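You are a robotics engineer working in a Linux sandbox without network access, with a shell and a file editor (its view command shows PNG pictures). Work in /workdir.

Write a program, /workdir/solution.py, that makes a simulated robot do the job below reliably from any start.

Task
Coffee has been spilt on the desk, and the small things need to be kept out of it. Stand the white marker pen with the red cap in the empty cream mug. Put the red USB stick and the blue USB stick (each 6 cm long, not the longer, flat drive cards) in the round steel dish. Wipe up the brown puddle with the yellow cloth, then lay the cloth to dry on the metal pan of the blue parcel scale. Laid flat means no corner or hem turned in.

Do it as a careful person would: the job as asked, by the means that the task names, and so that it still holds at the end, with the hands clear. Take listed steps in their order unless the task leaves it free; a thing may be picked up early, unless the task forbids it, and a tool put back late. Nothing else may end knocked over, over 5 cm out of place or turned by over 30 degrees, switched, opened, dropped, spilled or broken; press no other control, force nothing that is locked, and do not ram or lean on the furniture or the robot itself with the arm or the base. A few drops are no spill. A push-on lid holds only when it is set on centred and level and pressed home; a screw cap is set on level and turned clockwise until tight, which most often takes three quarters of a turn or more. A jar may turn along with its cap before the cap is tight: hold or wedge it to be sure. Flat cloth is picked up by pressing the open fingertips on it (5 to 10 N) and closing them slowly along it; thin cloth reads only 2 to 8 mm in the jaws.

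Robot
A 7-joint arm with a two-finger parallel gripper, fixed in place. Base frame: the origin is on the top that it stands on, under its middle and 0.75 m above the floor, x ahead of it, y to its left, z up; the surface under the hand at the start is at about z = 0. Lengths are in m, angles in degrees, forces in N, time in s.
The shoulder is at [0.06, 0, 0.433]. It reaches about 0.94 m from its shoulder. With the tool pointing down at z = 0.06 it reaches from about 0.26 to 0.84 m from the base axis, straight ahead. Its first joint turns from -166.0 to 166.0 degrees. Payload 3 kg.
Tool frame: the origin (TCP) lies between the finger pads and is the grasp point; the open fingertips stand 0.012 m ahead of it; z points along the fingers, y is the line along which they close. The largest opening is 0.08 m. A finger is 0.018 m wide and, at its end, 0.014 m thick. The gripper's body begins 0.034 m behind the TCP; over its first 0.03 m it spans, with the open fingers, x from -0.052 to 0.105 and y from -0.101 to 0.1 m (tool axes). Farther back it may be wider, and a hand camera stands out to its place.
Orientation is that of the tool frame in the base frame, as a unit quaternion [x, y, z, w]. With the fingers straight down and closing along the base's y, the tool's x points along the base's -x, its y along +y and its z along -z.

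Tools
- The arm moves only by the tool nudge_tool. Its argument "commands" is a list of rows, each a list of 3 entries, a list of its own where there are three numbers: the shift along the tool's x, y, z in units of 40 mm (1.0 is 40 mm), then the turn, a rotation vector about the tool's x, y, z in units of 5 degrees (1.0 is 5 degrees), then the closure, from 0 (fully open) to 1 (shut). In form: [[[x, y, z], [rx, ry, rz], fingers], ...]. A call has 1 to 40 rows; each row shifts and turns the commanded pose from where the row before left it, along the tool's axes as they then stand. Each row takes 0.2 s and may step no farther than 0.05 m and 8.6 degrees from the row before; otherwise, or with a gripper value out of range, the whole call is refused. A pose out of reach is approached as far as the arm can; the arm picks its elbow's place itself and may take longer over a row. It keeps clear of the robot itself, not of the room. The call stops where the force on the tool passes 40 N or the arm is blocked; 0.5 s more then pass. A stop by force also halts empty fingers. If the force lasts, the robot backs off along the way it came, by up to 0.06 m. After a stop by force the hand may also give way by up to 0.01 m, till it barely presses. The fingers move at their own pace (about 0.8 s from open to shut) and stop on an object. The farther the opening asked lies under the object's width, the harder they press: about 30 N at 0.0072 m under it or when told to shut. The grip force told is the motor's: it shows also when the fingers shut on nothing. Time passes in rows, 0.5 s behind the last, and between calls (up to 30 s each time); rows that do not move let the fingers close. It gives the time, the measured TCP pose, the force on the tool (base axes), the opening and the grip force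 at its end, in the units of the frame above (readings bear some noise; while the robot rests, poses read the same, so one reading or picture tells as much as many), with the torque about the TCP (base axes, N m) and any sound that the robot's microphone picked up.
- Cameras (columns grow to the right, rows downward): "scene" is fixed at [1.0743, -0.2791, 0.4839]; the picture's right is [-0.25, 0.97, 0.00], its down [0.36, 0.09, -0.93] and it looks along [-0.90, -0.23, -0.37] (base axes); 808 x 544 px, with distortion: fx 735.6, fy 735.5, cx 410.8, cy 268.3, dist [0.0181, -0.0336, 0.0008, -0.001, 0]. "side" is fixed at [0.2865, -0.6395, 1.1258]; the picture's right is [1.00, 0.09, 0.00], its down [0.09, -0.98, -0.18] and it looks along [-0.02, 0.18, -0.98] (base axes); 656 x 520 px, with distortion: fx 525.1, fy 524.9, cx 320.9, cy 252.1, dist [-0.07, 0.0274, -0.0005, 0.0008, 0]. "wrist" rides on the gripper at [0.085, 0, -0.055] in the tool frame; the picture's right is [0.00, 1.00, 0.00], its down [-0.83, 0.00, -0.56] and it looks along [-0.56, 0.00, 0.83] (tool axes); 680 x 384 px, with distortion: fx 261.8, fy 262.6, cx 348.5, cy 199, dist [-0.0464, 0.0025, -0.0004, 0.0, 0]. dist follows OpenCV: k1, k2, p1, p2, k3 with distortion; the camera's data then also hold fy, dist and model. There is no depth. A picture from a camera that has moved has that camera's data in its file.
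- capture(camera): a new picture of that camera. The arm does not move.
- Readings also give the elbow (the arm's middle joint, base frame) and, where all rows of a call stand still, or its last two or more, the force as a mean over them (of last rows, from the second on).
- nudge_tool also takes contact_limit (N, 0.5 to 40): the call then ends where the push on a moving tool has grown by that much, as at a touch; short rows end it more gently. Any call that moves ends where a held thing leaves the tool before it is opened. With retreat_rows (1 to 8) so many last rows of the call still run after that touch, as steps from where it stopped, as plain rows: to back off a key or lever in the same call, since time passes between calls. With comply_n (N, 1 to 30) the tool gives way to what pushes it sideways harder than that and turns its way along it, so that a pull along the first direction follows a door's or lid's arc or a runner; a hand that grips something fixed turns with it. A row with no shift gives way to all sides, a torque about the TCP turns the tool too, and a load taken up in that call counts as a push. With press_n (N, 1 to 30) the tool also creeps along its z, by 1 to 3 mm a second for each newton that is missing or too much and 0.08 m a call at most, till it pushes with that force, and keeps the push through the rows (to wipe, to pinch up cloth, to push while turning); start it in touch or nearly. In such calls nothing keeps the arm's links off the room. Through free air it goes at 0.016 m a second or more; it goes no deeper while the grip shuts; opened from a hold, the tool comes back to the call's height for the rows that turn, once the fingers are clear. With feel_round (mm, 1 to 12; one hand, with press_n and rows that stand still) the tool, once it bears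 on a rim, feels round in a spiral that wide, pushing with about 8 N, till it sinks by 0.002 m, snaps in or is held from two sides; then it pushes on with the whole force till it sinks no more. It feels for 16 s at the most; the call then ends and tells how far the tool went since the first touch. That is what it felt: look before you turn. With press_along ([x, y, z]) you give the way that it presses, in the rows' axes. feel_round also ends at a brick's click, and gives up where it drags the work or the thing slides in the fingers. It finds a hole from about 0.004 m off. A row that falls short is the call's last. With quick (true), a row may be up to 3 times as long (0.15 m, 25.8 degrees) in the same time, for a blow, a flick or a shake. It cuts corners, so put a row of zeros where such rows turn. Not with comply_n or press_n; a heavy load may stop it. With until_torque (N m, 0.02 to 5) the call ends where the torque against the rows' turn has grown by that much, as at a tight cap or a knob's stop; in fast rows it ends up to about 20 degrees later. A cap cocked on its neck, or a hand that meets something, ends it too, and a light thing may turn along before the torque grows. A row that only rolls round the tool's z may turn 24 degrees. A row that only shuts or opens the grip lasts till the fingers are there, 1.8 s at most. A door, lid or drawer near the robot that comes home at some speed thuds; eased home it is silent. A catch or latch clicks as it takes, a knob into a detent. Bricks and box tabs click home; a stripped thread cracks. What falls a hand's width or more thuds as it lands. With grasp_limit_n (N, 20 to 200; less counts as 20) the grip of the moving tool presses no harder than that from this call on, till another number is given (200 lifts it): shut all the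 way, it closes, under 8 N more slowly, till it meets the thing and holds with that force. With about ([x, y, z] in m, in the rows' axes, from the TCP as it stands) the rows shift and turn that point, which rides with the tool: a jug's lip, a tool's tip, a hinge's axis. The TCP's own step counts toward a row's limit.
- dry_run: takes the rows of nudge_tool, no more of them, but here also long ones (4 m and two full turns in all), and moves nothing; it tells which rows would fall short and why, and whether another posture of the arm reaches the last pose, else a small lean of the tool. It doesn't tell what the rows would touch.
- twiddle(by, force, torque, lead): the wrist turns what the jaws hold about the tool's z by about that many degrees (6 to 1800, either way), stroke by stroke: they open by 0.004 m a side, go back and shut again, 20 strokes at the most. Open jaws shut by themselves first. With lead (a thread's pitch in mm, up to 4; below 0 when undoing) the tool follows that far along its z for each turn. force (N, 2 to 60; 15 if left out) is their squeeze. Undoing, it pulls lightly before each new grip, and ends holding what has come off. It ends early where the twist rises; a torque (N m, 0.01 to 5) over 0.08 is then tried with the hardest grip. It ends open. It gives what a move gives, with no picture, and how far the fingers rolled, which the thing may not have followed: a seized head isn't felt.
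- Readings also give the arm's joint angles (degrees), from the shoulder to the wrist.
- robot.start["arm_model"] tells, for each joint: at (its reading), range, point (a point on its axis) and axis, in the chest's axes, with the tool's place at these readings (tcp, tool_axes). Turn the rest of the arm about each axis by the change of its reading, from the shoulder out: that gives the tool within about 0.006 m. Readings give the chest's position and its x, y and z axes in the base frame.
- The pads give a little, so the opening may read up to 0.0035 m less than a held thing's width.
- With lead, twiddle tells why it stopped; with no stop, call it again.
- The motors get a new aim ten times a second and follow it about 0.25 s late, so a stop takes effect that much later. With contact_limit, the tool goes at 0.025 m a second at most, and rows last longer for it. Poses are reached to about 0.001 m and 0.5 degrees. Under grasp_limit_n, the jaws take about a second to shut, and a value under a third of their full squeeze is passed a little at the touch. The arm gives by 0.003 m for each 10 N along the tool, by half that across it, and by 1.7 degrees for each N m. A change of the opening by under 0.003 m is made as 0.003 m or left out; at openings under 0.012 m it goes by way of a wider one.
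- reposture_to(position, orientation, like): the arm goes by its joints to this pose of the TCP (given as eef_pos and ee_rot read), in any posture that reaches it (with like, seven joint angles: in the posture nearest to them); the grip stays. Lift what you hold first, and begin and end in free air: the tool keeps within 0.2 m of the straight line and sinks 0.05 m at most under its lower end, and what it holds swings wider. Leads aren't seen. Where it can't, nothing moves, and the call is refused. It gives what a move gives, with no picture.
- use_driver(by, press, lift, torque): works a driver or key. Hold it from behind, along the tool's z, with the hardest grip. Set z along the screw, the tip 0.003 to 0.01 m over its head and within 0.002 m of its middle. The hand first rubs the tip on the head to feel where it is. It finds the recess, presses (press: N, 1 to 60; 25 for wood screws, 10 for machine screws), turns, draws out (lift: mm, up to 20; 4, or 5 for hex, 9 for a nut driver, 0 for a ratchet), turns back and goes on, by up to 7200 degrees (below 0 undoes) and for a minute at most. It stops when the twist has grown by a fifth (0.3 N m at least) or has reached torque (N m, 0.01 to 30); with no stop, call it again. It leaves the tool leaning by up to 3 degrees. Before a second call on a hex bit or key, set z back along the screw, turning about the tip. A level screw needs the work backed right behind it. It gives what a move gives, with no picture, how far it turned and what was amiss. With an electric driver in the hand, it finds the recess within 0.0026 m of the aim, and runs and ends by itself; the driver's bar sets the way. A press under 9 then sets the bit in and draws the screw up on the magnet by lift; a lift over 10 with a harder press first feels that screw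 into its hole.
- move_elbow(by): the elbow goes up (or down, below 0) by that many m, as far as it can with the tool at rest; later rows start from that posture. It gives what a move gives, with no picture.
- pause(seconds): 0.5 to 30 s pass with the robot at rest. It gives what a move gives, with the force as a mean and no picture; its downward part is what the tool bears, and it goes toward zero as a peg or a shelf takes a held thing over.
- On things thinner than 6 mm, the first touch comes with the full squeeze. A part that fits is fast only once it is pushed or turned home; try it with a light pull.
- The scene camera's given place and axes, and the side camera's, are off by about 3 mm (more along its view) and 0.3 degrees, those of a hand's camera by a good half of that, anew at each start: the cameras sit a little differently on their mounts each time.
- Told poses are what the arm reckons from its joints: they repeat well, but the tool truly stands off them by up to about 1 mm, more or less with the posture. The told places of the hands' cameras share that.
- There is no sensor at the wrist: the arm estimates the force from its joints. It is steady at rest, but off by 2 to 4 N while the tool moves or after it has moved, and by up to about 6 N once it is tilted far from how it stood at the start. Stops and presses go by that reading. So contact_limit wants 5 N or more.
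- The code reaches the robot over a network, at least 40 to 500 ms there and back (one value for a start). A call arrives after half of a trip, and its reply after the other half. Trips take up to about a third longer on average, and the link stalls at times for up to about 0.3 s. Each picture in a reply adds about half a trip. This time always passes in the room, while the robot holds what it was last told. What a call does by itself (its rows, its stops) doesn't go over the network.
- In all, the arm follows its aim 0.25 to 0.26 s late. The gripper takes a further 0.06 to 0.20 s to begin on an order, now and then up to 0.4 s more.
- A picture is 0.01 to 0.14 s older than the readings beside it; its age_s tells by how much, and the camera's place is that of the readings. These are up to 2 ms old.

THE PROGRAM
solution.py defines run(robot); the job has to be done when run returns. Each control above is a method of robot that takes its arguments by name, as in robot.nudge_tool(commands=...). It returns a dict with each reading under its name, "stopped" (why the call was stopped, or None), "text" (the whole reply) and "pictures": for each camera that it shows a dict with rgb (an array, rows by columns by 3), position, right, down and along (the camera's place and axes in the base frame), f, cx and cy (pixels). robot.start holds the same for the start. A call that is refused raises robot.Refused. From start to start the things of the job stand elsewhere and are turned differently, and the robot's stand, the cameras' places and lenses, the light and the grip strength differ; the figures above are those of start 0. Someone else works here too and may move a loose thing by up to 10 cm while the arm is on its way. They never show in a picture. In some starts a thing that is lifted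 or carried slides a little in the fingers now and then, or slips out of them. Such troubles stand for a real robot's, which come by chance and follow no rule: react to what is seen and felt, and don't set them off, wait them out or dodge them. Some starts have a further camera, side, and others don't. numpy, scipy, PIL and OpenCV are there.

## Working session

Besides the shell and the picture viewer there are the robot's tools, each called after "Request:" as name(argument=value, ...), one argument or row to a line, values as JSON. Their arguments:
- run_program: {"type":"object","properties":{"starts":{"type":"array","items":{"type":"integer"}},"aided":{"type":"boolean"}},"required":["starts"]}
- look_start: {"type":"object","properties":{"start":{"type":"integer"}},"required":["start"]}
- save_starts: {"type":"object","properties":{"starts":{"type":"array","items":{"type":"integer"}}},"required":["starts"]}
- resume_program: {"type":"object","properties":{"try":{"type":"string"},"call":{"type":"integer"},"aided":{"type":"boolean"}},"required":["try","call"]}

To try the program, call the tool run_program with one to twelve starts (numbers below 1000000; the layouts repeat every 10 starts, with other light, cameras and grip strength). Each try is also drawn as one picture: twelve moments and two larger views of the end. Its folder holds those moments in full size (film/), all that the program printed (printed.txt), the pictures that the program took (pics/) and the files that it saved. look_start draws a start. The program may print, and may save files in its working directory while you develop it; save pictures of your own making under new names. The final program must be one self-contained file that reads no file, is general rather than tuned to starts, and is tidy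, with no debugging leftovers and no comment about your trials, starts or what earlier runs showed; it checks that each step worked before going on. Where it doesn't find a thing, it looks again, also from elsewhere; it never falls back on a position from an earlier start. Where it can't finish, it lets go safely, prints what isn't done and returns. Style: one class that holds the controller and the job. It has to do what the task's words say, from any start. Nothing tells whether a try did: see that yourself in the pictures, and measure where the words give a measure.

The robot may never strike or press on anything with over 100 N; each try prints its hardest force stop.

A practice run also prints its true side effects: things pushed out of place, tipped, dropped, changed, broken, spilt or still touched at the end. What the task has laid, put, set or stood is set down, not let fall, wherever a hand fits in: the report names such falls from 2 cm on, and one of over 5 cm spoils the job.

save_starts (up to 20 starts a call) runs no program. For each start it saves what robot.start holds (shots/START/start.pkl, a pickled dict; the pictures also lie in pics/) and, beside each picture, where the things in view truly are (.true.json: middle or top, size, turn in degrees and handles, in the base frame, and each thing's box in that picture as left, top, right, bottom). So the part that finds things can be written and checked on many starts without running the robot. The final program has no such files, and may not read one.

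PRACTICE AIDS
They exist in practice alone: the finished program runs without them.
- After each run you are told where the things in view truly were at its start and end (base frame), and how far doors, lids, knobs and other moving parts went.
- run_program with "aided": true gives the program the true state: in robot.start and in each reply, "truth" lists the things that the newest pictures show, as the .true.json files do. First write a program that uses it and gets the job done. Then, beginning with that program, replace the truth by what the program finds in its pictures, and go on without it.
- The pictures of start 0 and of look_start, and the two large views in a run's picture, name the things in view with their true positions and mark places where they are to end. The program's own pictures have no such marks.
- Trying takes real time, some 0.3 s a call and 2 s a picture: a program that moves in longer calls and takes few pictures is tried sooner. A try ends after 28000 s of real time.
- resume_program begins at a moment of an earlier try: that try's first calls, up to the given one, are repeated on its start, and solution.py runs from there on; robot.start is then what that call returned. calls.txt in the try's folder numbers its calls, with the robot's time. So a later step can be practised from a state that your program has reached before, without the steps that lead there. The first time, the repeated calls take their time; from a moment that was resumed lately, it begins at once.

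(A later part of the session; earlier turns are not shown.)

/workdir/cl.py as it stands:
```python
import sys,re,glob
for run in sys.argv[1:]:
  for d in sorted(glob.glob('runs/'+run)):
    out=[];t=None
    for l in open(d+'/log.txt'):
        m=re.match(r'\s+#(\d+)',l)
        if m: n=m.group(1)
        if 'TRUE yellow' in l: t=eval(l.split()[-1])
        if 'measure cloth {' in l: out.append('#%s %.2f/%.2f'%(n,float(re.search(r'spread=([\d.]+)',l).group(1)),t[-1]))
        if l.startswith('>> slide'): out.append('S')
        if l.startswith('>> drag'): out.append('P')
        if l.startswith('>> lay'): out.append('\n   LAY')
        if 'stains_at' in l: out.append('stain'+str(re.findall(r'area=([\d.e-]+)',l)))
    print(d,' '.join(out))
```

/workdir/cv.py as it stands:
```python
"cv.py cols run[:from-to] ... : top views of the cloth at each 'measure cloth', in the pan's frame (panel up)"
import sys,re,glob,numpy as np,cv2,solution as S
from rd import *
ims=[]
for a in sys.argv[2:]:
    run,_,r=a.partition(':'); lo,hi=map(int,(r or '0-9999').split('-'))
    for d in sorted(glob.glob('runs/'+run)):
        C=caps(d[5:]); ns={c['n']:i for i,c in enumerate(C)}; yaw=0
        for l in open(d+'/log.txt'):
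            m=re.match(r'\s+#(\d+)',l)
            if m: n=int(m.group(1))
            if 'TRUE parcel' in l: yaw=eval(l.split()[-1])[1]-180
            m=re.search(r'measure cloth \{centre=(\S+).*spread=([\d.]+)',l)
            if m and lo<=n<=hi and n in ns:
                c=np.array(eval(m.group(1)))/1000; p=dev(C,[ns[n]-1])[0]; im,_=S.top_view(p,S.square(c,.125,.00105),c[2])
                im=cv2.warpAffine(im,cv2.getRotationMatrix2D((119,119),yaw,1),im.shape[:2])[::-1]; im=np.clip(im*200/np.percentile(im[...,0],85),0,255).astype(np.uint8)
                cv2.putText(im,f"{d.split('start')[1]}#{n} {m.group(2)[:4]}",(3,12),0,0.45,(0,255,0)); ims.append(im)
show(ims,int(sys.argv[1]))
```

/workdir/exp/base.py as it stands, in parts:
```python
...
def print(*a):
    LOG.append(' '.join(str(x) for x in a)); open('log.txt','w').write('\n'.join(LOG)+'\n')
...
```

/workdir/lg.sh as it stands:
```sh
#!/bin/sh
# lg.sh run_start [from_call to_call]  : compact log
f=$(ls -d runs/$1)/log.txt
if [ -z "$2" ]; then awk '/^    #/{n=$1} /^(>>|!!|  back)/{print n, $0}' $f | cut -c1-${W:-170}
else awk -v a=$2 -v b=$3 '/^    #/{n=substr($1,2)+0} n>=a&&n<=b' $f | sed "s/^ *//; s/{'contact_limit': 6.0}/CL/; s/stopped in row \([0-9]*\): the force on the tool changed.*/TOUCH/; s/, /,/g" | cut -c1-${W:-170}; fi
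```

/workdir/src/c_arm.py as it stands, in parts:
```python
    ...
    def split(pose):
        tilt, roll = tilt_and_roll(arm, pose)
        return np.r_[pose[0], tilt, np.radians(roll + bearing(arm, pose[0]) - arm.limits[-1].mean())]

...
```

Request:
run_program(
  starts=[30,31,32,33,34,35,38,39],
  aided=true,
)

```text
start 30: the program ran to its end; ended at 500 s after 384 calls; force stops 0; side effects: none; picture: runs/014_start30/film.png
truly, at the start (base frame, m): marker pen middle [0.156, -0.171, 0.009], turned -15.0 degrees; mug top [0.262, -0.445, 0.007], turned -135.0 degrees; usb stick middle [0.235, -0.576, 0.005], turned -125.0 degrees; dish top [0.156, -0.367, 0.014], turned -138.0 degrees; usb stick middle [0.115, -0.699, 0.005], turned -168.0 degrees; yellow microfibre cloth middle [0.456, -0.46, 0.003], its own corners [[0.57, -0.452, 0.003], [0.451, -0.35, 0.006], [0.346, -0.467, 0.003], [0.465, -0.569, 0.005]], 100% lying open; parcel scale pan top [0.317, -0.687, 0.032], turned 135.0 degrees; spray head middle [-0.028, -0.693, 0.124], slid to 0.0 (shut 0.0, open 0.005); spare heat sink middle [-0.014, -0.509, 0.016], turned 135.0 degrees; mug middle [0.249, -0.458, 0.048], turned -135.0 degrees; steel parts dish middle [0.156, -0.367, 0.021], turned -138.0 degrees; screen cleaner middle [-0.028, -0.693, 0.056], turned 135.0 degrees; paste pot lid middle [-0.099, -0.41, 0.023], turned 135.0 degrees; rescue disc middle [-0.177, -0.488, 0.063], turned 135.0 degrees; pen pot middle [-0.113, -0.622, 0.049], turned 135.0 degrees; returned memory module middle [0.049, -0.311, 0.002], turned 149.0 degrees
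truly, at the end (base frame, m): marker pen middle [0.156, -0.171, 0.009], turned -15.0 degrees; mug top [0.262, -0.445, 0.007], turned -135.0 degrees; usb stick middle [0.235, -0.576, 0.005], turned -125.0 degrees; dish top [0.156, -0.367, 0.014], turned -138.0 degrees; usb stick middle [0.115, -0.699, 0.005], turned -168.0 degrees; yellow microfibre cloth middle [0.313, -0.689, 0.035], its own corners [[0.318, -0.576, 0.035], [0.203, -0.682, 0.037], [0.309, -0.797, 0.035], [0.421, -0.689, 0.035]], 100% lying open; parcel scale pan top [0.317, -0.687, 0.032], turned 135.0 degrees; scale pan middle [0.316, -0.688, 0.03], slid to -0.0 (shut 0.0, open 0.004); parcel scale middle [0.332, -0.672, 0.011], turned 135.0 degrees; scale tare key middle [0.346, -0.57, 0.024], slid to -0.0 (shut 0.0, open 0.002); mug middle [0.249, -0.458, 0.048], turned -135.0 degrees; bud pot lid middle [0.202, -0.937, 0.081], turned 135.0 degrees; cotton bud middle [0.212, -0.923, 0.04], turned -38.0 degrees; cotton bud middle [0.199, -0.92, 0.04], turned 7.0 degrees; cotton bud middle [0.219, -0.935, 0.04], turned -83.0 degrees; cotton bud middle [0.188, -0.926, 0.04], turned 52.0 degrees
truly, parts that move: spray head slides from 0 (shut) to 5 (open) mm: 0 at the start, 0 to 0 on the way, 0 at the end; scale tare key slides from 0 (shut) to 2 (open) mm: -0 at the start, -0 to -0 on the way, -0 at the end; scale pan slides from 0 (shut) to 4 (open) mm: -0 at the start, -0 to 0.7 on the way, -0 at the end; top pedestal drawer slides from 0 (shut) to 455 (open) mm: 0 at the start, 0 to 0 on the way, 0 at the end
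0.088 the fingers did not get the cloth
0.097 ok 373.7
0.078 ok 499.9

start 31: the program ran to its end; ended at 520 s after 328 calls; force stops 0; side effects: none; picture: runs/014_start31/film.png
truly, at the start (base frame, m): marker pen middle [0.274, 0.112, 0.009], turned 3.0 degrees; mug top [0.542, -0.151, 0.007], turned 165.0 degrees; usb stick middle [0.499, -0.253, 0.005], turned 152.0 degrees; dish top [0.37, -0.21, 0.014], turned 180.0 degrees; usb stick middle [0.552, -0.404, 0.005], turned 13.0 degrees; yellow microfibre cloth middle [0.648, -0.004, 0.003], its own corners [[0.723, 0.083, 0.003], [0.566, 0.071, 0.006], [0.575, -0.086, 0.003], [0.732, -0.074, 0.005]], 100% lying open; parcel scale pan top [0.71, -0.262, 0.032], turned 180.0 degrees
truly, at the end (base frame, m): marker pen middle [0.274, 0.112, 0.009], turned 3.0 degrees; mug top [0.542, -0.151, 0.007], turned 165.0 degrees; usb stick middle [0.499, -0.253, 0.005], turned 152.0 degrees; dish top [0.37, -0.21, 0.014], turned 180.0 degrees; usb stick middle [0.552, -0.404, 0.005], turned 13.0 degrees; yellow microfibre cloth middle [0.709, -0.263, 0.035], its own corners [[0.631, -0.182, 0.035], [0.628, -0.338, 0.035], [0.783, -0.341, 0.035], [0.784, -0.185, 0.037]], 100% lying open; parcel scale pan top [0.71, -0.262, 0.032], turned 180.0 degrees; scale pan middle [0.71, -0.263, 0.03], slid to -0.0 (shut 0.0, open 0.004); parcel scale middle [0.71, -0.24, 0.011], turned 180.0 degrees; scale tare key middle [0.648, -0.158, 0.024], slid to -0.0 (shut 0.0, open 0.002); mug middle [0.525, -0.147, 0.048], turned 165.0 degrees; bud pot lid middle [0.805, -0.52, 0.081], turned 180.0 degrees; cotton bud middle [0.803, -0.503, 0.04], turned 7.0 degrees; cotton bud middle [0.791,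 -0.51, 0.04], turned 52.0 degrees; cotton bud middle [0.816, -0.507, 0.04], turned -38.0 degrees; cotton bud middle [0.788, -0.522, 0.04], turned 97.0 degrees
truly, parts that move: scale tare key slides from 0 (shut) to 2 (open) mm: -0 at the start, -0 to -0 on the way, -0 at the end; scale pan slides from 0 (shut) to 4 (open) mm: -0 at the start, -0 to 0.5 on the way, -0 at the end; spray head slides from 0 (shut) to 5 (open) mm: 0 at the start, 0 to 0 on the way, 0 at the end; top pedestal drawer slides from 0 (shut) to 455 (open) mm: 0 at the start, 0 to 0 on the way, 0 at the end
0.088 ok 279.3
0.097 ok 397.7
0.078 ok 519.5

start 32: the program ran to its end; ended at 579 s after 445 calls; force stops 0; side effects: none; picture: runs/014_start32/film.png
truly, at the start (base frame, m): marker pen middle [0.25, 0.299, 0.009], turned -33.0 degrees; mug top [0.41, 0.226, 0.007], turned -45.0 degrees; usb stick middle [0.27, 0.157, 0.005], turned -156.0 degrees; dish top [0.375, 0.078, 0.014], turned -135.0 degrees; usb stick middle [0.556, 0.009, 0.005], turned -2.0 degrees; yellow microfibre cloth middle [0.425, 0.42, 0.003], its own corners [[0.417, 0.535, 0.003], [0.314, 0.415, 0.006], [0.431, 0.311, 0.003], [0.534, 0.43, 0.005]], 100% lying open; parcel scale pan top [0.652, 0.282, 0.032], turned -135.0 degrees; spare heat sink middle [0.474, -0.049, 0.016], turned -135.0 degrees; spray head middle [0.658, -0.064, 0.124], slid to 0.0 (shut 0.0, open 0.005); paste pot lid middle [0.375, -0.134, 0.023], turned -135.0 degrees; steel parts dish middle [0.375, 0.078, 0.021], turned -135.0 degrees; rescue disc middle [0.452, -0.212, 0.063], turned -135.0 degrees; thermal paste pot middle [0.375, -0.134, 0.012], turned -135.0 degrees; backup disc middle [0.472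, -0.232, 0.063], turned -135.0 degrees; returned memory module middle [0.276, 0.014, 0.002], turned -121.0 degrees; pen pot middle [0.587, -0.148, 0.049], turned -135.0 degrees
truly, at the end (base frame, m): marker pen middle [0.25, 0.299, 0.009], turned -33.0 degrees; mug top [0.41, 0.226, 0.007], turned -45.0 degrees; usb stick middle [0.27, 0.157, 0.005], turned -156.0 degrees; dish top [0.375, 0.078, 0.014], turned -135.0 degrees; usb stick middle [0.556, 0.009, 0.005], turned -2.0 degrees; yellow microfibre cloth middle [0.653, 0.279, 0.035], its own corners [[0.54, 0.281, 0.035], [0.65, 0.17, 0.037], [0.761, 0.279, 0.035], [0.649, 0.388, 0.035]], 100% lying open; parcel scale pan top [0.652, 0.282, 0.032], turned -135.0 degrees; scale pan middle [0.652, 0.281, 0.03], slid to -0.0 (shut 0.0, open 0.004); parcel scale middle [0.636, 0.297, 0.011], turned -135.0 degrees; scale tare key middle [0.535, 0.311, 0.024], slid to -0.0 (shut 0.0, open 0.002); mug middle [0.423, 0.214, 0.048], turned -45.0 degrees; bud pot lid middle [0.902, 0.166, 0.081], turned -135.0 degrees; cotton bud middle [0.888, 0.177, 0.04], turned 52.0 degrees; cotton bud middle [0.884, 0.164, 0.04], turned 97.0 degrees; cotton bud middle [0.9, 0.184, 0.04], turned 7.0 degrees; cotton bud middle [0.891, 0.153, 0.04], turned 142.0 degrees
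truly, parts that move: spray head slides from 0 (shut) to 5 (open) mm: 0 at the start, 0 to 0 on the way, 0 at the end; scale tare key slides from 0 (shut) to 2 (open) mm: -0 at the start, -0 to -0 on the way, -0 at the end; scale pan slides from 0 (shut) to 4 (open) mm: -0 at the start, -0 to 0.6 on the way, -0 at the end
0.088 the cloth does not lie flat on the pan
0.097 ok 481.6
0.078 ok 579.2

start 33: the program ran to its end; ended at 637 s after 458 calls; force stops 0; side effects: none; picture: runs/014_start33/film.png
truly, at the start (base frame, m): marker pen middle [0.198, 0.267, 0.009], turned -111.0 degrees; mug top [0.389, 0.211, 0.007], turned -146.0 degrees; usb stick middle [0.595, 0.236, 0.005], turned 157.0 degrees; dish top [0.484, 0.091, 0.014], turned 45.0 degrees; usb stick middle [0.657, 0.12, 0.005], turned -89.0 degrees; yellow microfibre cloth middle [0.496, 0.42, 0.003], its own corners [[0.488, 0.535, 0.003], [0.385, 0.415, 0.006], [0.502, 0.311, 0.003], [0.605, 0.43, 0.005]], 100% lying open; parcel scale pan top [0.723, 0.282, 0.032], turned -135.0 degrees; mug middle [0.374, 0.201, 0.048], turned -146.0 degrees; scale tare key middle [0.605, 0.311, 0.024], slid to -0.0 (shut 0.0, open 0.002); steel parts dish middle [0.484, 0.091, 0.021], turned 45.0 degrees; scale pan middle [0.723, 0.281, 0.03], slid to -0.0 (shut 0.0, open 0.004); parcel scale middle [0.707, 0.297, 0.011], turned -135.0 degrees; returned memory module middle [0.346, 0.014, 0.002], turned -121.0 degrees
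truly, at the end (base frame, m): marker pen middle [0.198, 0.267, 0.009], turned -111.0 degrees; mug top [0.389, 0.211, 0.007], turned -146.0 degrees; usb stick middle [0.595, 0.236, 0.005], turned 157.0 degrees; dish top [0.484, 0.091, 0.014], turned 45.0 degrees; usb stick middle [0.657, 0.12, 0.005], turned -89.0 degrees; yellow microfibre cloth middle [0.722, 0.284, 0.035], its own corners [[0.609, 0.28, 0.035], [0.723, 0.173, 0.035], [0.83, 0.287, 0.035], [0.716, 0.395, 0.034]], 100% lying open; parcel scale pan top [0.723, 0.282, 0.032], turned -135.0 degrees; scale pan middle [0.723, 0.281, 0.03], slid to -0.0 (shut 0.0, open 0.004); parcel scale middle [0.707, 0.297, 0.011], turned -135.0 degrees; scale tare key middle [0.605, 0.311, 0.024], slid to -0.0 (shut 0.0, open 0.002); bud pot lid middle [0.972, 0.166, 0.081], turned -135.0 degrees; cotton bud middle [0.959, 0.177, 0.04], turned 52.0 degrees; cotton bud middle [0.955, 0.164, 0.04], turned 97.0 degrees; cotton bud middle [0.97, 0.184, 0.04], turned 7.0 degrees; cotton bud middle [0.962, 0.153, 0.04], turned 142.0 degrees; cotton bud pot middle [0.972, 0.166, 0.041], turned -135.0 degrees
truly, parts that move: scale tare key slides from 0 (shut) to 2 (open) mm: -0 at the start, -0 to -0 on the way, -0 at the end; scale pan slides from 0 (shut) to 4 (open) mm: -0 at the start, -0 to 0.7 on the way, -0 at the end; spray head slides from 0 (shut) to 5 (open) mm: 0 at the start, 0 to 0 on the way, 0 at the end; top pedestal drawer slides from 0 (shut) to 455 (open) mm: 0 at the start, 0 to 0 on the way, 0 at the end
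0.088 ok 254.3
0.097 the cloth does not lie flat on the pan
0.078 ok 636.2

start 34: the program ran to its end; ended at 699 s after 471 calls; force stops 0; side effects: none; picture: runs/014_start34/film.png
truly, at the start (base frame, m): marker pen middle [0.264, 0.051, 0.009], turned 5.0 degrees; mug top [0.48, 0.089, 0.007], turned 157.0 degrees; usb stick middle [0.492, -0.216, 0.005], turned -140.0 degrees; dish top [0.37, -0.21, 0.014], turned 180.0 degrees; usb stick middle [0.725, -0.416, 0.005], turned -104.0 degrees; yellow microfibre cloth middle [0.648, -0.004, 0.003], its own corners [[0.723, 0.083, 0.003], [0.566, 0.071, 0.006], [0.575, -0.086, 0.003], [0.732, -0.074, 0.005]], 100% lying open; parcel scale pan top [0.71, -0.262, 0.032], turned 180.0 degrees; mug middle [0.464, 0.096, 0.048], turned 157.0 degrees
truly, at the end (base frame, m): marker pen middle [0.264, 0.051, 0.009], turned 5.0 degrees; mug top [0.48, 0.089, 0.007], turned 157.0 degrees; usb stick middle [0.492, -0.216, 0.005], turned -140.0 degrees; dish top [0.37, -0.21, 0.014], turned 180.0 degrees; usb stick middle [0.725, -0.416, 0.005], turned -104.0 degrees; yellow microfibre cloth middle [0.711, -0.261, 0.035], its own corners [[0.633, -0.18, 0.035], [0.629, -0.336, 0.037], [0.785, -0.34, 0.035], [0.789, -0.184, 0.035]], 100% lying open; parcel scale pan top [0.71, -0.262, 0.032], turned 180.0 degrees; scale pan middle [0.71, -0.263, 0.03], slid to -0.0 (shut 0.0, open 0.004); parcel scale middle [0.71, -0.24, 0.011], turned 180.0 degrees; scale tare key middle [0.648, -0.158, 0.024], slid to -0.0 (shut 0.0, open 0.002); bud pot lid middle [0.805, -0.52, 0.081], turned 180.0 degrees; cotton bud middle [0.803, -0.503, 0.04], turned 7.0 degrees; cotton bud middle [0.791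, -0.51, 0.04], turned 52.0 degrees; cotton bud middle [0.816, -0.507, 0.04], turned -38.0 degrees; cotton bud middle [0.788, -0.522, 0.04], turned 97.0 degrees; cotton bud middle [0.822, -0.518, 0.04], turned -83.0 degrees
truly, parts that move: scale tare key slides from 0 (shut) to 2 (open) mm: -0 at the start, -0 to -0 on the way, -0 at the end; scale pan slides from 0 (shut) to 4 (open) mm: -0 at the start, -0 to 0.5 on the way, -0 at the end; spray head slides from 0 (shut) to 5 (open) mm: 0 at the start, 0 to 0 on the way, 0 at the end; top pedestal drawer slides from 0 (shut) to 455 (open) mm: 0 at the start, 0 to 0 on the way, 0 at the end
0.088 ok 318.6
0.097 ok 468.9
0.078 ok 699.0

start 35: the program ran to its end; ended at 405 s after 328 calls; force stops 0; side effects: none; picture: runs/014_start35/film.png
truly, at the start (base frame, m): marker pen middle [0.266, 0.177, 0.009], turned -171.0 degrees; mug top [0.514, 0.121, 0.007], turned -45.0 degrees; usb stick middle [0.366, 0.156, 0.005], turned -141.0 degrees; dish top [0.41, 0.042, 0.014], turned -135.0 degrees; usb stick middle [0.724, -0.006, 0.005], turned -111.0 degrees; yellow microfibre cloth middle [0.46, 0.385, 0.003], its own corners [[0.452, 0.499, 0.003], [0.35, 0.38, 0.006], [0.467, 0.275, 0.003], [0.569, 0.395, 0.005]], 100% lying open; parcel scale pan top [0.687, 0.246, 0.032], turned -135.0 degrees; scale tare key middle [0.57, 0.276, 0.024], slid to -0.0 (shut 0.0, open 0.002); mug middle [0.527, 0.108, 0.048], turned -45.0 degrees
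truly, at the end (base frame, m): marker pen middle [0.266, 0.177, 0.009], turned -171.0 degrees; mug top [0.514, 0.121, 0.007], turned -45.0 degrees; usb stick middle [0.366, 0.156, 0.005], turned -141.0 degrees; dish top [0.41, 0.042, 0.014], turned -135.0 degrees; usb stick middle [0.724, -0.006, 0.005], turned -111.0 degrees; yellow microfibre cloth middle [0.687, 0.244, 0.035], its own corners [[0.574, 0.245, 0.035], [0.683, 0.134, 0.037], [0.794, 0.243, 0.035], [0.684, 0.353, 0.036]], 100% lying open; parcel scale pan top [0.687, 0.246, 0.032], turned -135.0 degrees; scale pan middle [0.688, 0.246, 0.03], slid to -0.0 (shut 0.0, open 0.004); parcel scale middle [0.672, 0.262, 0.011], turned -135.0 degrees; scale tare key middle [0.57, 0.276, 0.024], slid to -0.0 (shut 0.0, open 0.002); mug middle [0.527, 0.108, 0.048], turned -45.0 degrees; bud pot lid middle [0.937, 0.131, 0.081], turned -135.0 degrees; cotton bud middle [0.923, 0.141, 0.04], turned 52.0 degrees; cotton bud middle [0.92, 0.129, 0.04], turned 97.0 degrees; cotton bud middle [0.935, 0.148, 0.04], turned 7.0 degrees; cotton bud middle [0.926, 0.117, 0.04], turned 142.0 degrees
truly, parts that move: scale tare key slides from 0 (shut) to 2 (open) mm: -0 at the start, -0 to -0 on the way, -0 at the end; scale pan slides from 0 (shut) to 4 (open) mm: -0 at the start, -0 to 0.7 on the way, -0 at the end; spray head slides from 0 (shut) to 5 (open) mm: 0 at the start, 0 to 0 on the way, 0 at the end; top pedestal drawer slides from 0 (shut) to 455 (open) mm: 0 at the start, 0 to 0 on the way, 0 at the end
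0.088 ok 205.2
0.097 ok 299.5
0.078 ok 404.9

start 38: the program ran to its end; ended at 519 s after 393 calls; force stops 0; side effects: none; picture: runs/014_start38/film.png
truly, at the start (base frame, m): marker pen middle [0.259, -0.093, 0.009], turned -93.0 degrees; mug top [0.45, -0.18, 0.007], turned -90.0 degrees; usb stick middle [0.513, -0.3, 0.005], turned 27.0 degrees; dish top [0.32, -0.26, 0.014], turned 180.0 degrees; usb stick middle [0.559, -0.541, 0.005], turned 47.0 degrees; yellow microfibre cloth middle [0.598, -0.054, 0.003], its own corners [[0.673, 0.033, 0.003], [0.516, 0.021, 0.006], [0.525, -0.136, 0.003], [0.682, -0.124, 0.005]], 100% lying open; parcel scale pan top [0.66, -0.312, 0.032], turned 180.0 degrees; steel parts dish middle [0.32, -0.26, 0.021], turned 180.0 degrees; paste pot lid middle [0.17, -0.41, 0.023], turned 180.0 degrees; spare heat sink middle [0.3, -0.42, 0.016], turned 180.0 degrees; returned memory module middle [0.205, -0.235, 0.002], turned -166.0 degrees; thermal paste pot middle [0.17, -0.41, 0.012], turned 180.0 degrees; spare memory module middle [0.14, -0.255, 0.002], turned 161.0 degrees; rescue disc middle [0.17, -0.52, 0.063], turned 180.0 degrees; backup disc middle [0.17, -0.548, 0.063], turned 180.0 degrees; spray head middle [0.42, -0.56, 0.124], slid to 0.0 (shut 0.0, open 0.005)
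truly, at the end (base frame, m): marker pen middle [0.259, -0.093, 0.009], turned -93.0 degrees; mug top [0.45, -0.18, 0.007], turned -90.0 degrees; usb stick middle [0.513, -0.3, 0.005], turned 27.0 degrees; dish top [0.32, -0.26, 0.014], turned 180.0 degrees; usb stick middle [0.559, -0.541, 0.005], turned 47.0 degrees; yellow microfibre cloth middle [0.661, -0.314, 0.035], its own corners [[0.583, -0.234, 0.035], [0.582, -0.391, 0.037], [0.738, -0.388, 0.035], [0.733, -0.233, 0.035]], 100% lying open; parcel scale pan top [0.66, -0.312, 0.032], turned 180.0 degrees; scale pan middle [0.66, -0.313, 0.03], slid to -0.0 (shut 0.0, open 0.004); parcel scale middle [0.66, -0.29, 0.011], turned 180.0 degrees; scale tare key middle [0.598, -0.208, 0.024], slid to -0.0 (shut 0.0, open 0.002); bud pot lid middle [0.755, -0.57, 0.081], turned 180.0 degrees; mug middle [0.45, -0.198, 0.048], turned -90.0 degrees; cotton bud middle [0.753, -0.553, 0.04], turned 7.0 degrees; cotton bud middle [0.741, -0.56, 0.04], turned 52.0 degrees; cotton bud middle [0.766, -0.557, 0.04], turned -38.0 degrees; cotton bud middle [0.738, -0.572, 0.04], turned 97.0 degrees
truly, parts that move: spray head slides from 0 (shut) to 5 (open) mm: 0 at the start, 0 to 0 on the way, 0 at the end; scale tare key slides from 0 (shut) to 2 (open) mm: -0 at the start, -0 to -0 on the way, -0 at the end; scale pan slides from 0 (shut) to 4 (open) mm: -0 at the start, -0 to 0.6 on the way, -0 at the end; top pedestal drawer slides from 0 (shut) to 455 (open) mm: 0 at the start, 0 to 0 on the way, 0 at the end
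0.088 ok 254.4
0.097 ok 384.3
0.078 ok 518.8

start 39: the program ran to its end; ended at 625 s after 484 calls; force stops 0; side effects: none; picture: runs/014_start39/film.png
truly, at the start (base frame, m): marker pen middle [0.344, -0.023, 0.009], turned 107.0 degrees; mug top [0.514, -0.239, 0.007], turned -171.0 degrees; usb stick middle [0.443, -0.386, 0.005], turned 46.0 degrees; dish top [0.32, -0.26, 0.014], turned 180.0 degrees; usb stick middle [0.545, -0.577, 0.005], turned -69.0 degrees; yellow microfibre cloth middle [0.598, -0.054, 0.003], its own corners [[0.673, 0.033, 0.003], [0.516, 0.021, 0.006], [0.525, -0.136, 0.003], [0.682, -0.124, 0.005]], 100% lying open; parcel scale pan top [0.66, -0.312, 0.032], turned 180.0 degrees; mug middle [0.496, -0.242, 0.048], turned -171.0 degrees; scale tare key middle [0.598, -0.208, 0.024], slid to -0.0 (shut 0.0, open 0.002); steel parts dish middle [0.32, -0.26, 0.021], turned 180.0 degrees
truly, at the end (base frame, m): marker pen middle [0.344, -0.023, 0.009], turned 107.0 degrees; mug top [0.514, -0.239, 0.007], turned -171.0 degrees; usb stick middle [0.443, -0.386, 0.005], turned 46.0 degrees; dish top [0.32, -0.26, 0.014], turned 180.0 degrees; usb stick middle [0.545, -0.577, 0.005], turned -69.0 degrees; yellow microfibre cloth middle [0.665, -0.311, 0.036], its own corners [[0.588, -0.228, 0.035], [0.641, -0.355, 0.035], [0.733, -0.395, 0.035], [0.744, -0.238, 0.035]], 98% lying open; parcel scale pan top [0.66, -0.312, 0.032], turned 180.0 degrees; scale pan middle [0.66, -0.313, 0.03], slid to -0.0 (shut 0.0, open 0.004); parcel scale middle [0.66, -0.29, 0.011], turned 180.0 degrees; scale tare key middle [0.598, -0.208, 0.024], slid to -0.0 (shut 0.0, open 0.002); mug middle [0.496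, -0.242, 0.048], turned -171.0 degrees; bud pot lid middle [0.755, -0.57, 0.081], turned 180.0 degrees; cotton bud middle [0.753, -0.553, 0.04], turned 7.0 degrees; cotton bud middle [0.741, -0.56, 0.04], turned 52.0 degrees; cotton bud middle [0.766, -0.557, 0.04], turned -38.0 degrees; cotton bud middle [0.738, -0.572, 0.04], turned 97.0 degrees
truly, parts that move: scale tare key slides from 0 (shut) to 2 (open) mm: -0 at the start, -0 to -0 on the way, -0 at the end; scale pan slides from 0 (shut) to 4 (open) mm: -0 at the start, -0 to 0.6 on the way, -0 at the end; spray head slides from 0 (shut) to 5 (open) mm: 0 at the start, 0 to 0 on the way, 0 at the end; top pedestal drawer slides from 0 (shut) to 455 (open) mm: 0 at the start, 0 to 0 on the way, 0 at the end
0.088 ok 204.8
0.097 ok 371.4
0.078 the cloth does not lie flat on the pan
```

```bash
cd /workdir; grep -h RSS runs/014*/log.txt | tr '\n' ' '; python3 cl.py '014*' | sed 's/\/1.00//g; s/0\././g' | cut -c1-330; python3 cv.py 8 014_start30:110-200 014_start32:110-300 014_start38:110-200
```

```text
RSS 292 RSS 294 RSS 296 RSS 295 RSS 298 RSS 288 RSS 292 RSS 296 runs/014_start30 stain['.003183'] #52 .40 #59 .97 S #72 .96 S stain[] 
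   LAY #92 .97 S #112 .94 S #125 .72/.88 S #138 .93 S #151 .91/.98 S #164 .91/.98 S #177 .95 S #190 .92 P P 
   LAY #215 .70/.97 S #235 .69/.99 S #248 .96 S #261 .96 P #278 .66/.93 S #291 .95 P 
   LAY #308 .63/.83 S #328 .64/.93 S #341 .96 S #354 .95 P #371 .71/.94 S #384 .93
runs/014_start31 stain['.003255'] #52 .96 #59 .97 S #72 .96 S stain[] 
   LAY #92 .97 S #112 .96 S #125 .62/.86 S #138 .84/.97 S #151 .96 S #164 .94 P #181 .65/.93 S #194 .96 P 
   LAY #211 .90/.97 S #231 .96 P #248 .65/.92 S #261 .95 P 
   LAY #278 .88/.96 S #298 .96 P #315 .69/.93 S #328 .95
runs/014_start32 stain['.003284'] #52 .97 #59 .97 S #72 .97 S stain[] 
   LAY #92 .98 S #112 .95 S #125 .95 S #138 .64/.87 S #151 .81/.94 S #164 .96 S #177 .94 P #194 .63/.89 S #207 .66/.95 S #220 .50/.87 S #233 .72/.99 S #246 .54/.87 S #259 .73/.99 P 
   LAY #276 .63/.78 S #296 .79/.92 S #309 .78/.89 S #322 .78/.89 S #335 .85/.94 S #348 .83/.96 P #365 .67/.94 S #378 .96 P 
   LAY #395 .87/.93 S #415 .96 P #432 .69/.94 S #445 .96
runs/014_start33 stain['.003218'] #52 .96 #59 .98 S #72 .96 S stain[] 
   LAY #92 .97 S #112 .95 S #125 .78/.89 S #138 .94 S #151 .95 S #164 .94 P #181 .65/.93 S #194 .93 P 
   LAY #211 .88/.96 S #231 .96 P #248 .60/.86 S #261 .63/.94 S #274 .56/.85 S #287 .66/.96 S #300 .57/.88 S #313 .67/.97 P 
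   LAY #330 .60/.84 S #350 .61/.91 S #363 .86 S #376 .89 S #389 .97 S #402 .95 P #419 .67/.87 S #432 .72/.95 S #445 .82/.93 S #458 .96
runs/014_start34 stain['.003198'] #52 .96 #59 .97 S #72 .92 S stain[] 
   LAY #92 .97 S #112 .95 S #125 .95 S #138 .60/.82 S #151 .72/.87 S #164 .94 S #177 .96 S #190 .96 P #207 .77/.95 S #220 .93 P 
   LAY #237 .67/.77 S #257 .65/.83 S #270 .96 S #283 .96 P #300 .76/.95 S #313 .93 P 
   LAY #330 .60/.85 S #350 .77/.99 S #363 .81 S #376 .72 S #389 .74 S #402 .71 P #419 .74/.84 S #432 .70/.94 S #445 .80/.92 S #458 .96 S #471 .96
runs/014_start35 stain['.003158'] #52 .94 #59 .95 S #72 .95 S stain[] 
   LAY #92 .96 S #112 .95 S #125 .89/.98 S #138 .95 S #151 .94 P #168 .66/.93 S #181 .92 P 
   LAY #198 .86/.95 S #218 .95 P #235 .65/.93 S #248 .92 P 
   LAY #265 .79/.93 S #285 .94 P #302 .62/.95 S #315 .82 S #328 .92
runs/014_start38 stain['.003194'] #52 .95 #59 .96 S #72 .95 S stain[] 
   LAY #92 .96 S #112 .95 S #125 .94 S #138 .83/.92 S #151 .95 S #164 .94 S #177 .94 P #194 .72/.93 S #207 .93 P 
   LAY #224 .62/.85 S #244 .64/.91 S #257 .96 S #270 .96 P #287 .73/.94 S #300 .93 P 
   LAY #317 .65/.84 S #337 .63/.91 S #350 .95 S #363 .96 P #380 .63/.92 S #393 .93
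runs/014_start39 stain['.003116'] #52 .94 #59 .96 S #72 .96 S stain[] 
   LAY #92 .96 S #112 .96 S #125 .80/.94 S #138 .92 S #151 .96 P #168 .62/.92 S #181 .96 P 
   LAY #198 .68/.84 S #218 .80 S #231 .77 S #244 .73 S #257 .74/.99 S #270 .71 P #287 .75/.94 S #300 .95 P 
   LAY #317 .64/.84 S #337 .80 S #350 .79 S #363 .81 S #376 .72 S #389 .73 S #402 .80 P #419 .67/.81 S #432 .59/.90 S #445 .60/.89 S #458 .58/.85 S #471 .70/.96 S #484 .70/.98
```

View /workdir/v/a.png

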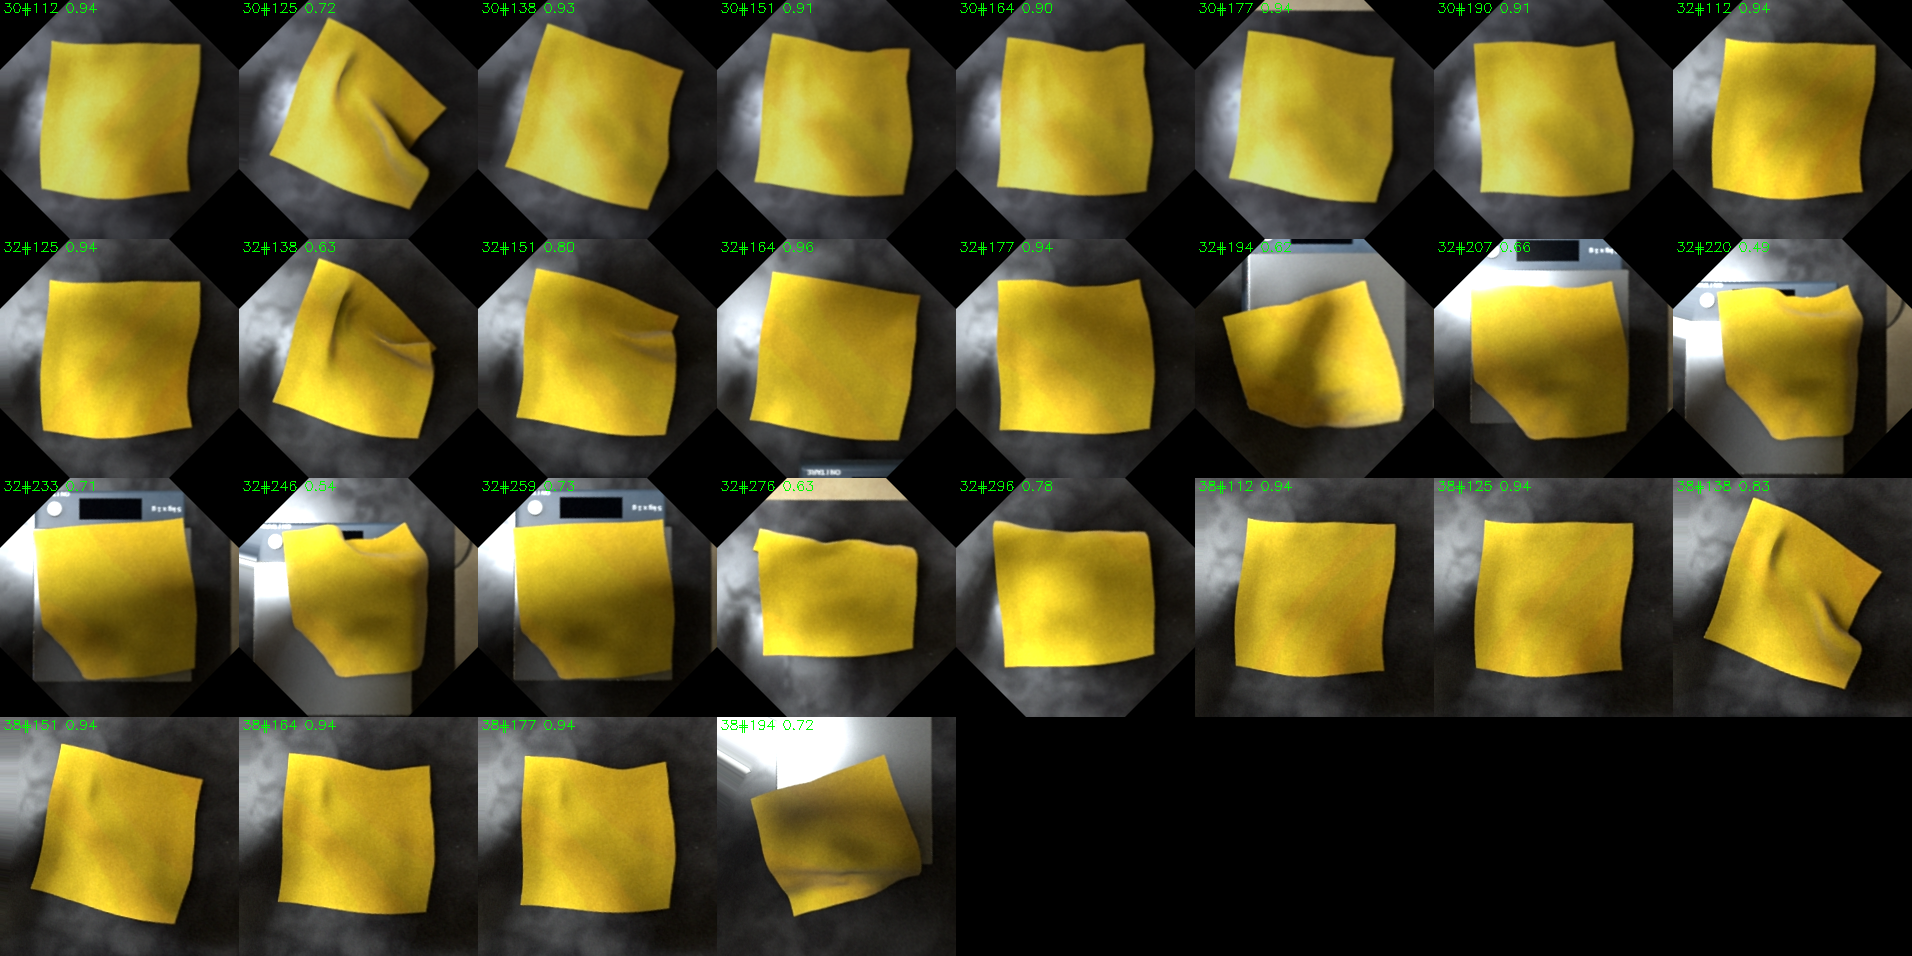

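```bash
cd /workdir && W=190 ./lg.sh 014_start30 190 207 | grep -vE 'cap|lower'; python3 - <<'E'
import re,numpy as np
for run,lo,hi in (('013_start35',220,380),('013_start31',220,380),('013_start33',245,320),('014_start32',190,262),('014_start33',245,315),('014_start39',195,420)):
    out=[]
    for l in open(f'runs/{run}/log.txt'):
        m=re.match(r'\s+#(\d+)',l)
        if m: n=int(m.group(1))
        if 'TRUE yellow' in l: t=eval(l.split()[-1])
        if 'measure cloth {' in l and lo<=n<=hi:
            C=np.array(t[1]); d=[np.linalg.norm(C[i]-(C[i-1]+C[(i+1)%4])/2) for i in range(4)]; i=int(np.argmin(d)); out.append('c%d:%d'%(i,1000*np.linalg.norm(C[i]-(C[i-1]+C[(i+1)%4]-C[i-2]))))
    print(run,*out)
E
```

```text
= measure cloth {centre=[500,-497,4] yaw=47 length=0.1645 area=0.02487 whole=True misfit=0.01493 spread=0.919} cpu0.0
>> drag_cloth 225 [271,-730,32] [0.088,0.088,0.058]
= choose {cost=5.049 start=<[465,-537,16] y-42 t-7>} cpu0.3
#192 t 228.3 5  <[466,-538,57] y-43 t-8> F [0.3,-0.9,0.1] gap 0.0281 0.1 q [-56,54,3,98,-2,20,-10]  
#193 t 231.3 13 CL <[466,-537,17] y-43 t-7> F [0.2,-0.1,0.7] gap 0.0281 0.2 q [-56,60,3,94,-2,18,-10] TOUCH
#194 t 232.3 2 {'press_n': 7} <[466,-538,17] y-43 t-8> F [-0.3,0.6,5.1] gap 0.0281 0.1 q [-56,60,3,94,-2,18,-10]  
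#195 t 235.4 8 {'press_n': 7} <[466,-538,16] y-42 t-8> F [0.8,-0.3,6.9] gap 0.0 32.5 q [-56,60,3,94,-2,18,-10]  
#196 t 236.4 2  <[466,-538,16] y-42 t-8> F [0.6,0.0,6.9] gap 0.0 31.8 q [-56,60,3,94,-2,18,-10]  
!! drag_cloth RuntimeError('the fingers did not get the cloth')
!! lay_cloth RuntimeError('the fingers did not get the cloth')
>> let_go
#197 t 238.9 3  <[466,-538,18] y-42 t-7> F [0.2,-0.3,0.5] gap 0.0198 0.2 q [-56,60,3,94,-2,19,-10]  
#198 t 240.8 6  <[465,-536,174] y-42 t-7> F [0.2,-0.8,-1.6] gap 0.0199 0.1 q [-56,39,3,105,-1,29,-10]  
>> drag_cloth 45 [544,-457,0] [0.065,0.032,0.026]
= choose {cost=0.8572 start=<[538,-458,16] y-223 t0>} cpu0.0
#200 t 246.7 26  <[539,-459,56] y-222 t0> F [0.2,0.0,-0.2] gap 0.0279 0.1 q [-71,62,30,92,-44,40,-156]  
#201 t 249.9 13 CL <[539,-459,16] y-222 t0> F [-0.2,0.0,0.9] gap 0.0279 0.1 q [-69,67,28,88,-46,38,-156] TOUCH
#202 t 250.9 2 {'press_n': 7} <[539,-459,16] y-222 t0> F [-0.7,0.3,4.8] gap 0.0279 0.1 q [-69,67,28,88,-46,37,-156]  
#203 t 258.3 8 {'press_n': 7} <[539,-460,16] y-223 t0> F [-0.2,-1.5,6.9] gap 0.0047 12.4 q [-69,67,28,88,-46,37,-156]  
#204 t 260.2 2  <[539,-460,17] y-223 t0> F [0.0,-0.5,-0.1] gap 0.0036 41.0 q [-69,66,28,88,-46,37,-156]  
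#205 t 262.6 9  <[573,-426,21] y-224 t0> F [-0.1,-0.2,-1.0] gap 0.0036 41.2 q [-65,66,28,87,-44,39,-151]  
#206 t 264.8 3  <[573,-426,21] y-225 t0> F [0.5,-0.3,-1.2] gap 0.0316 0.0 q [-65,66,28,87,-44,39,-151]  
#207 t 266.2 4  <[573,-426,71] y-225 t0> F [0.9,0.1,-1.9] gap 0.0316 0.2 q [-67,60,31,92,-42,41,-151]  
VAR 0.097
>> lay_cloth
>> locate cloth
013_start35 c3:96 c3:77 c3:60 c3:52 c3:61 c3:53 c3:53 c3:62 c3:52 c3:62 c3:52 c3:65 c3:53
013_start31 c3:95 c3:84 c3:68 c3:58 c3:67 c3:57 c3:57 c3:70 c3:56 c3:68 c3:58 c3:68 c3:56
013_start33 c3:110 c3:102 c3:66 c3:54 c2:18 c3:4
014_start32 c1:88 c1:72 c1:72 c1:67 c1:62 c1:64
014_start33 c2:83 c2:70 c2:88 c2:68 c2:75 c2:67
014_start39 c3:72 c3:57 c3:49 c3:49 c3:50 c3:50 c1:7 c3:2 c3:78 c3:56 c3:52 c3:49 c3:52 c3:50 c3:52 c1:107
```

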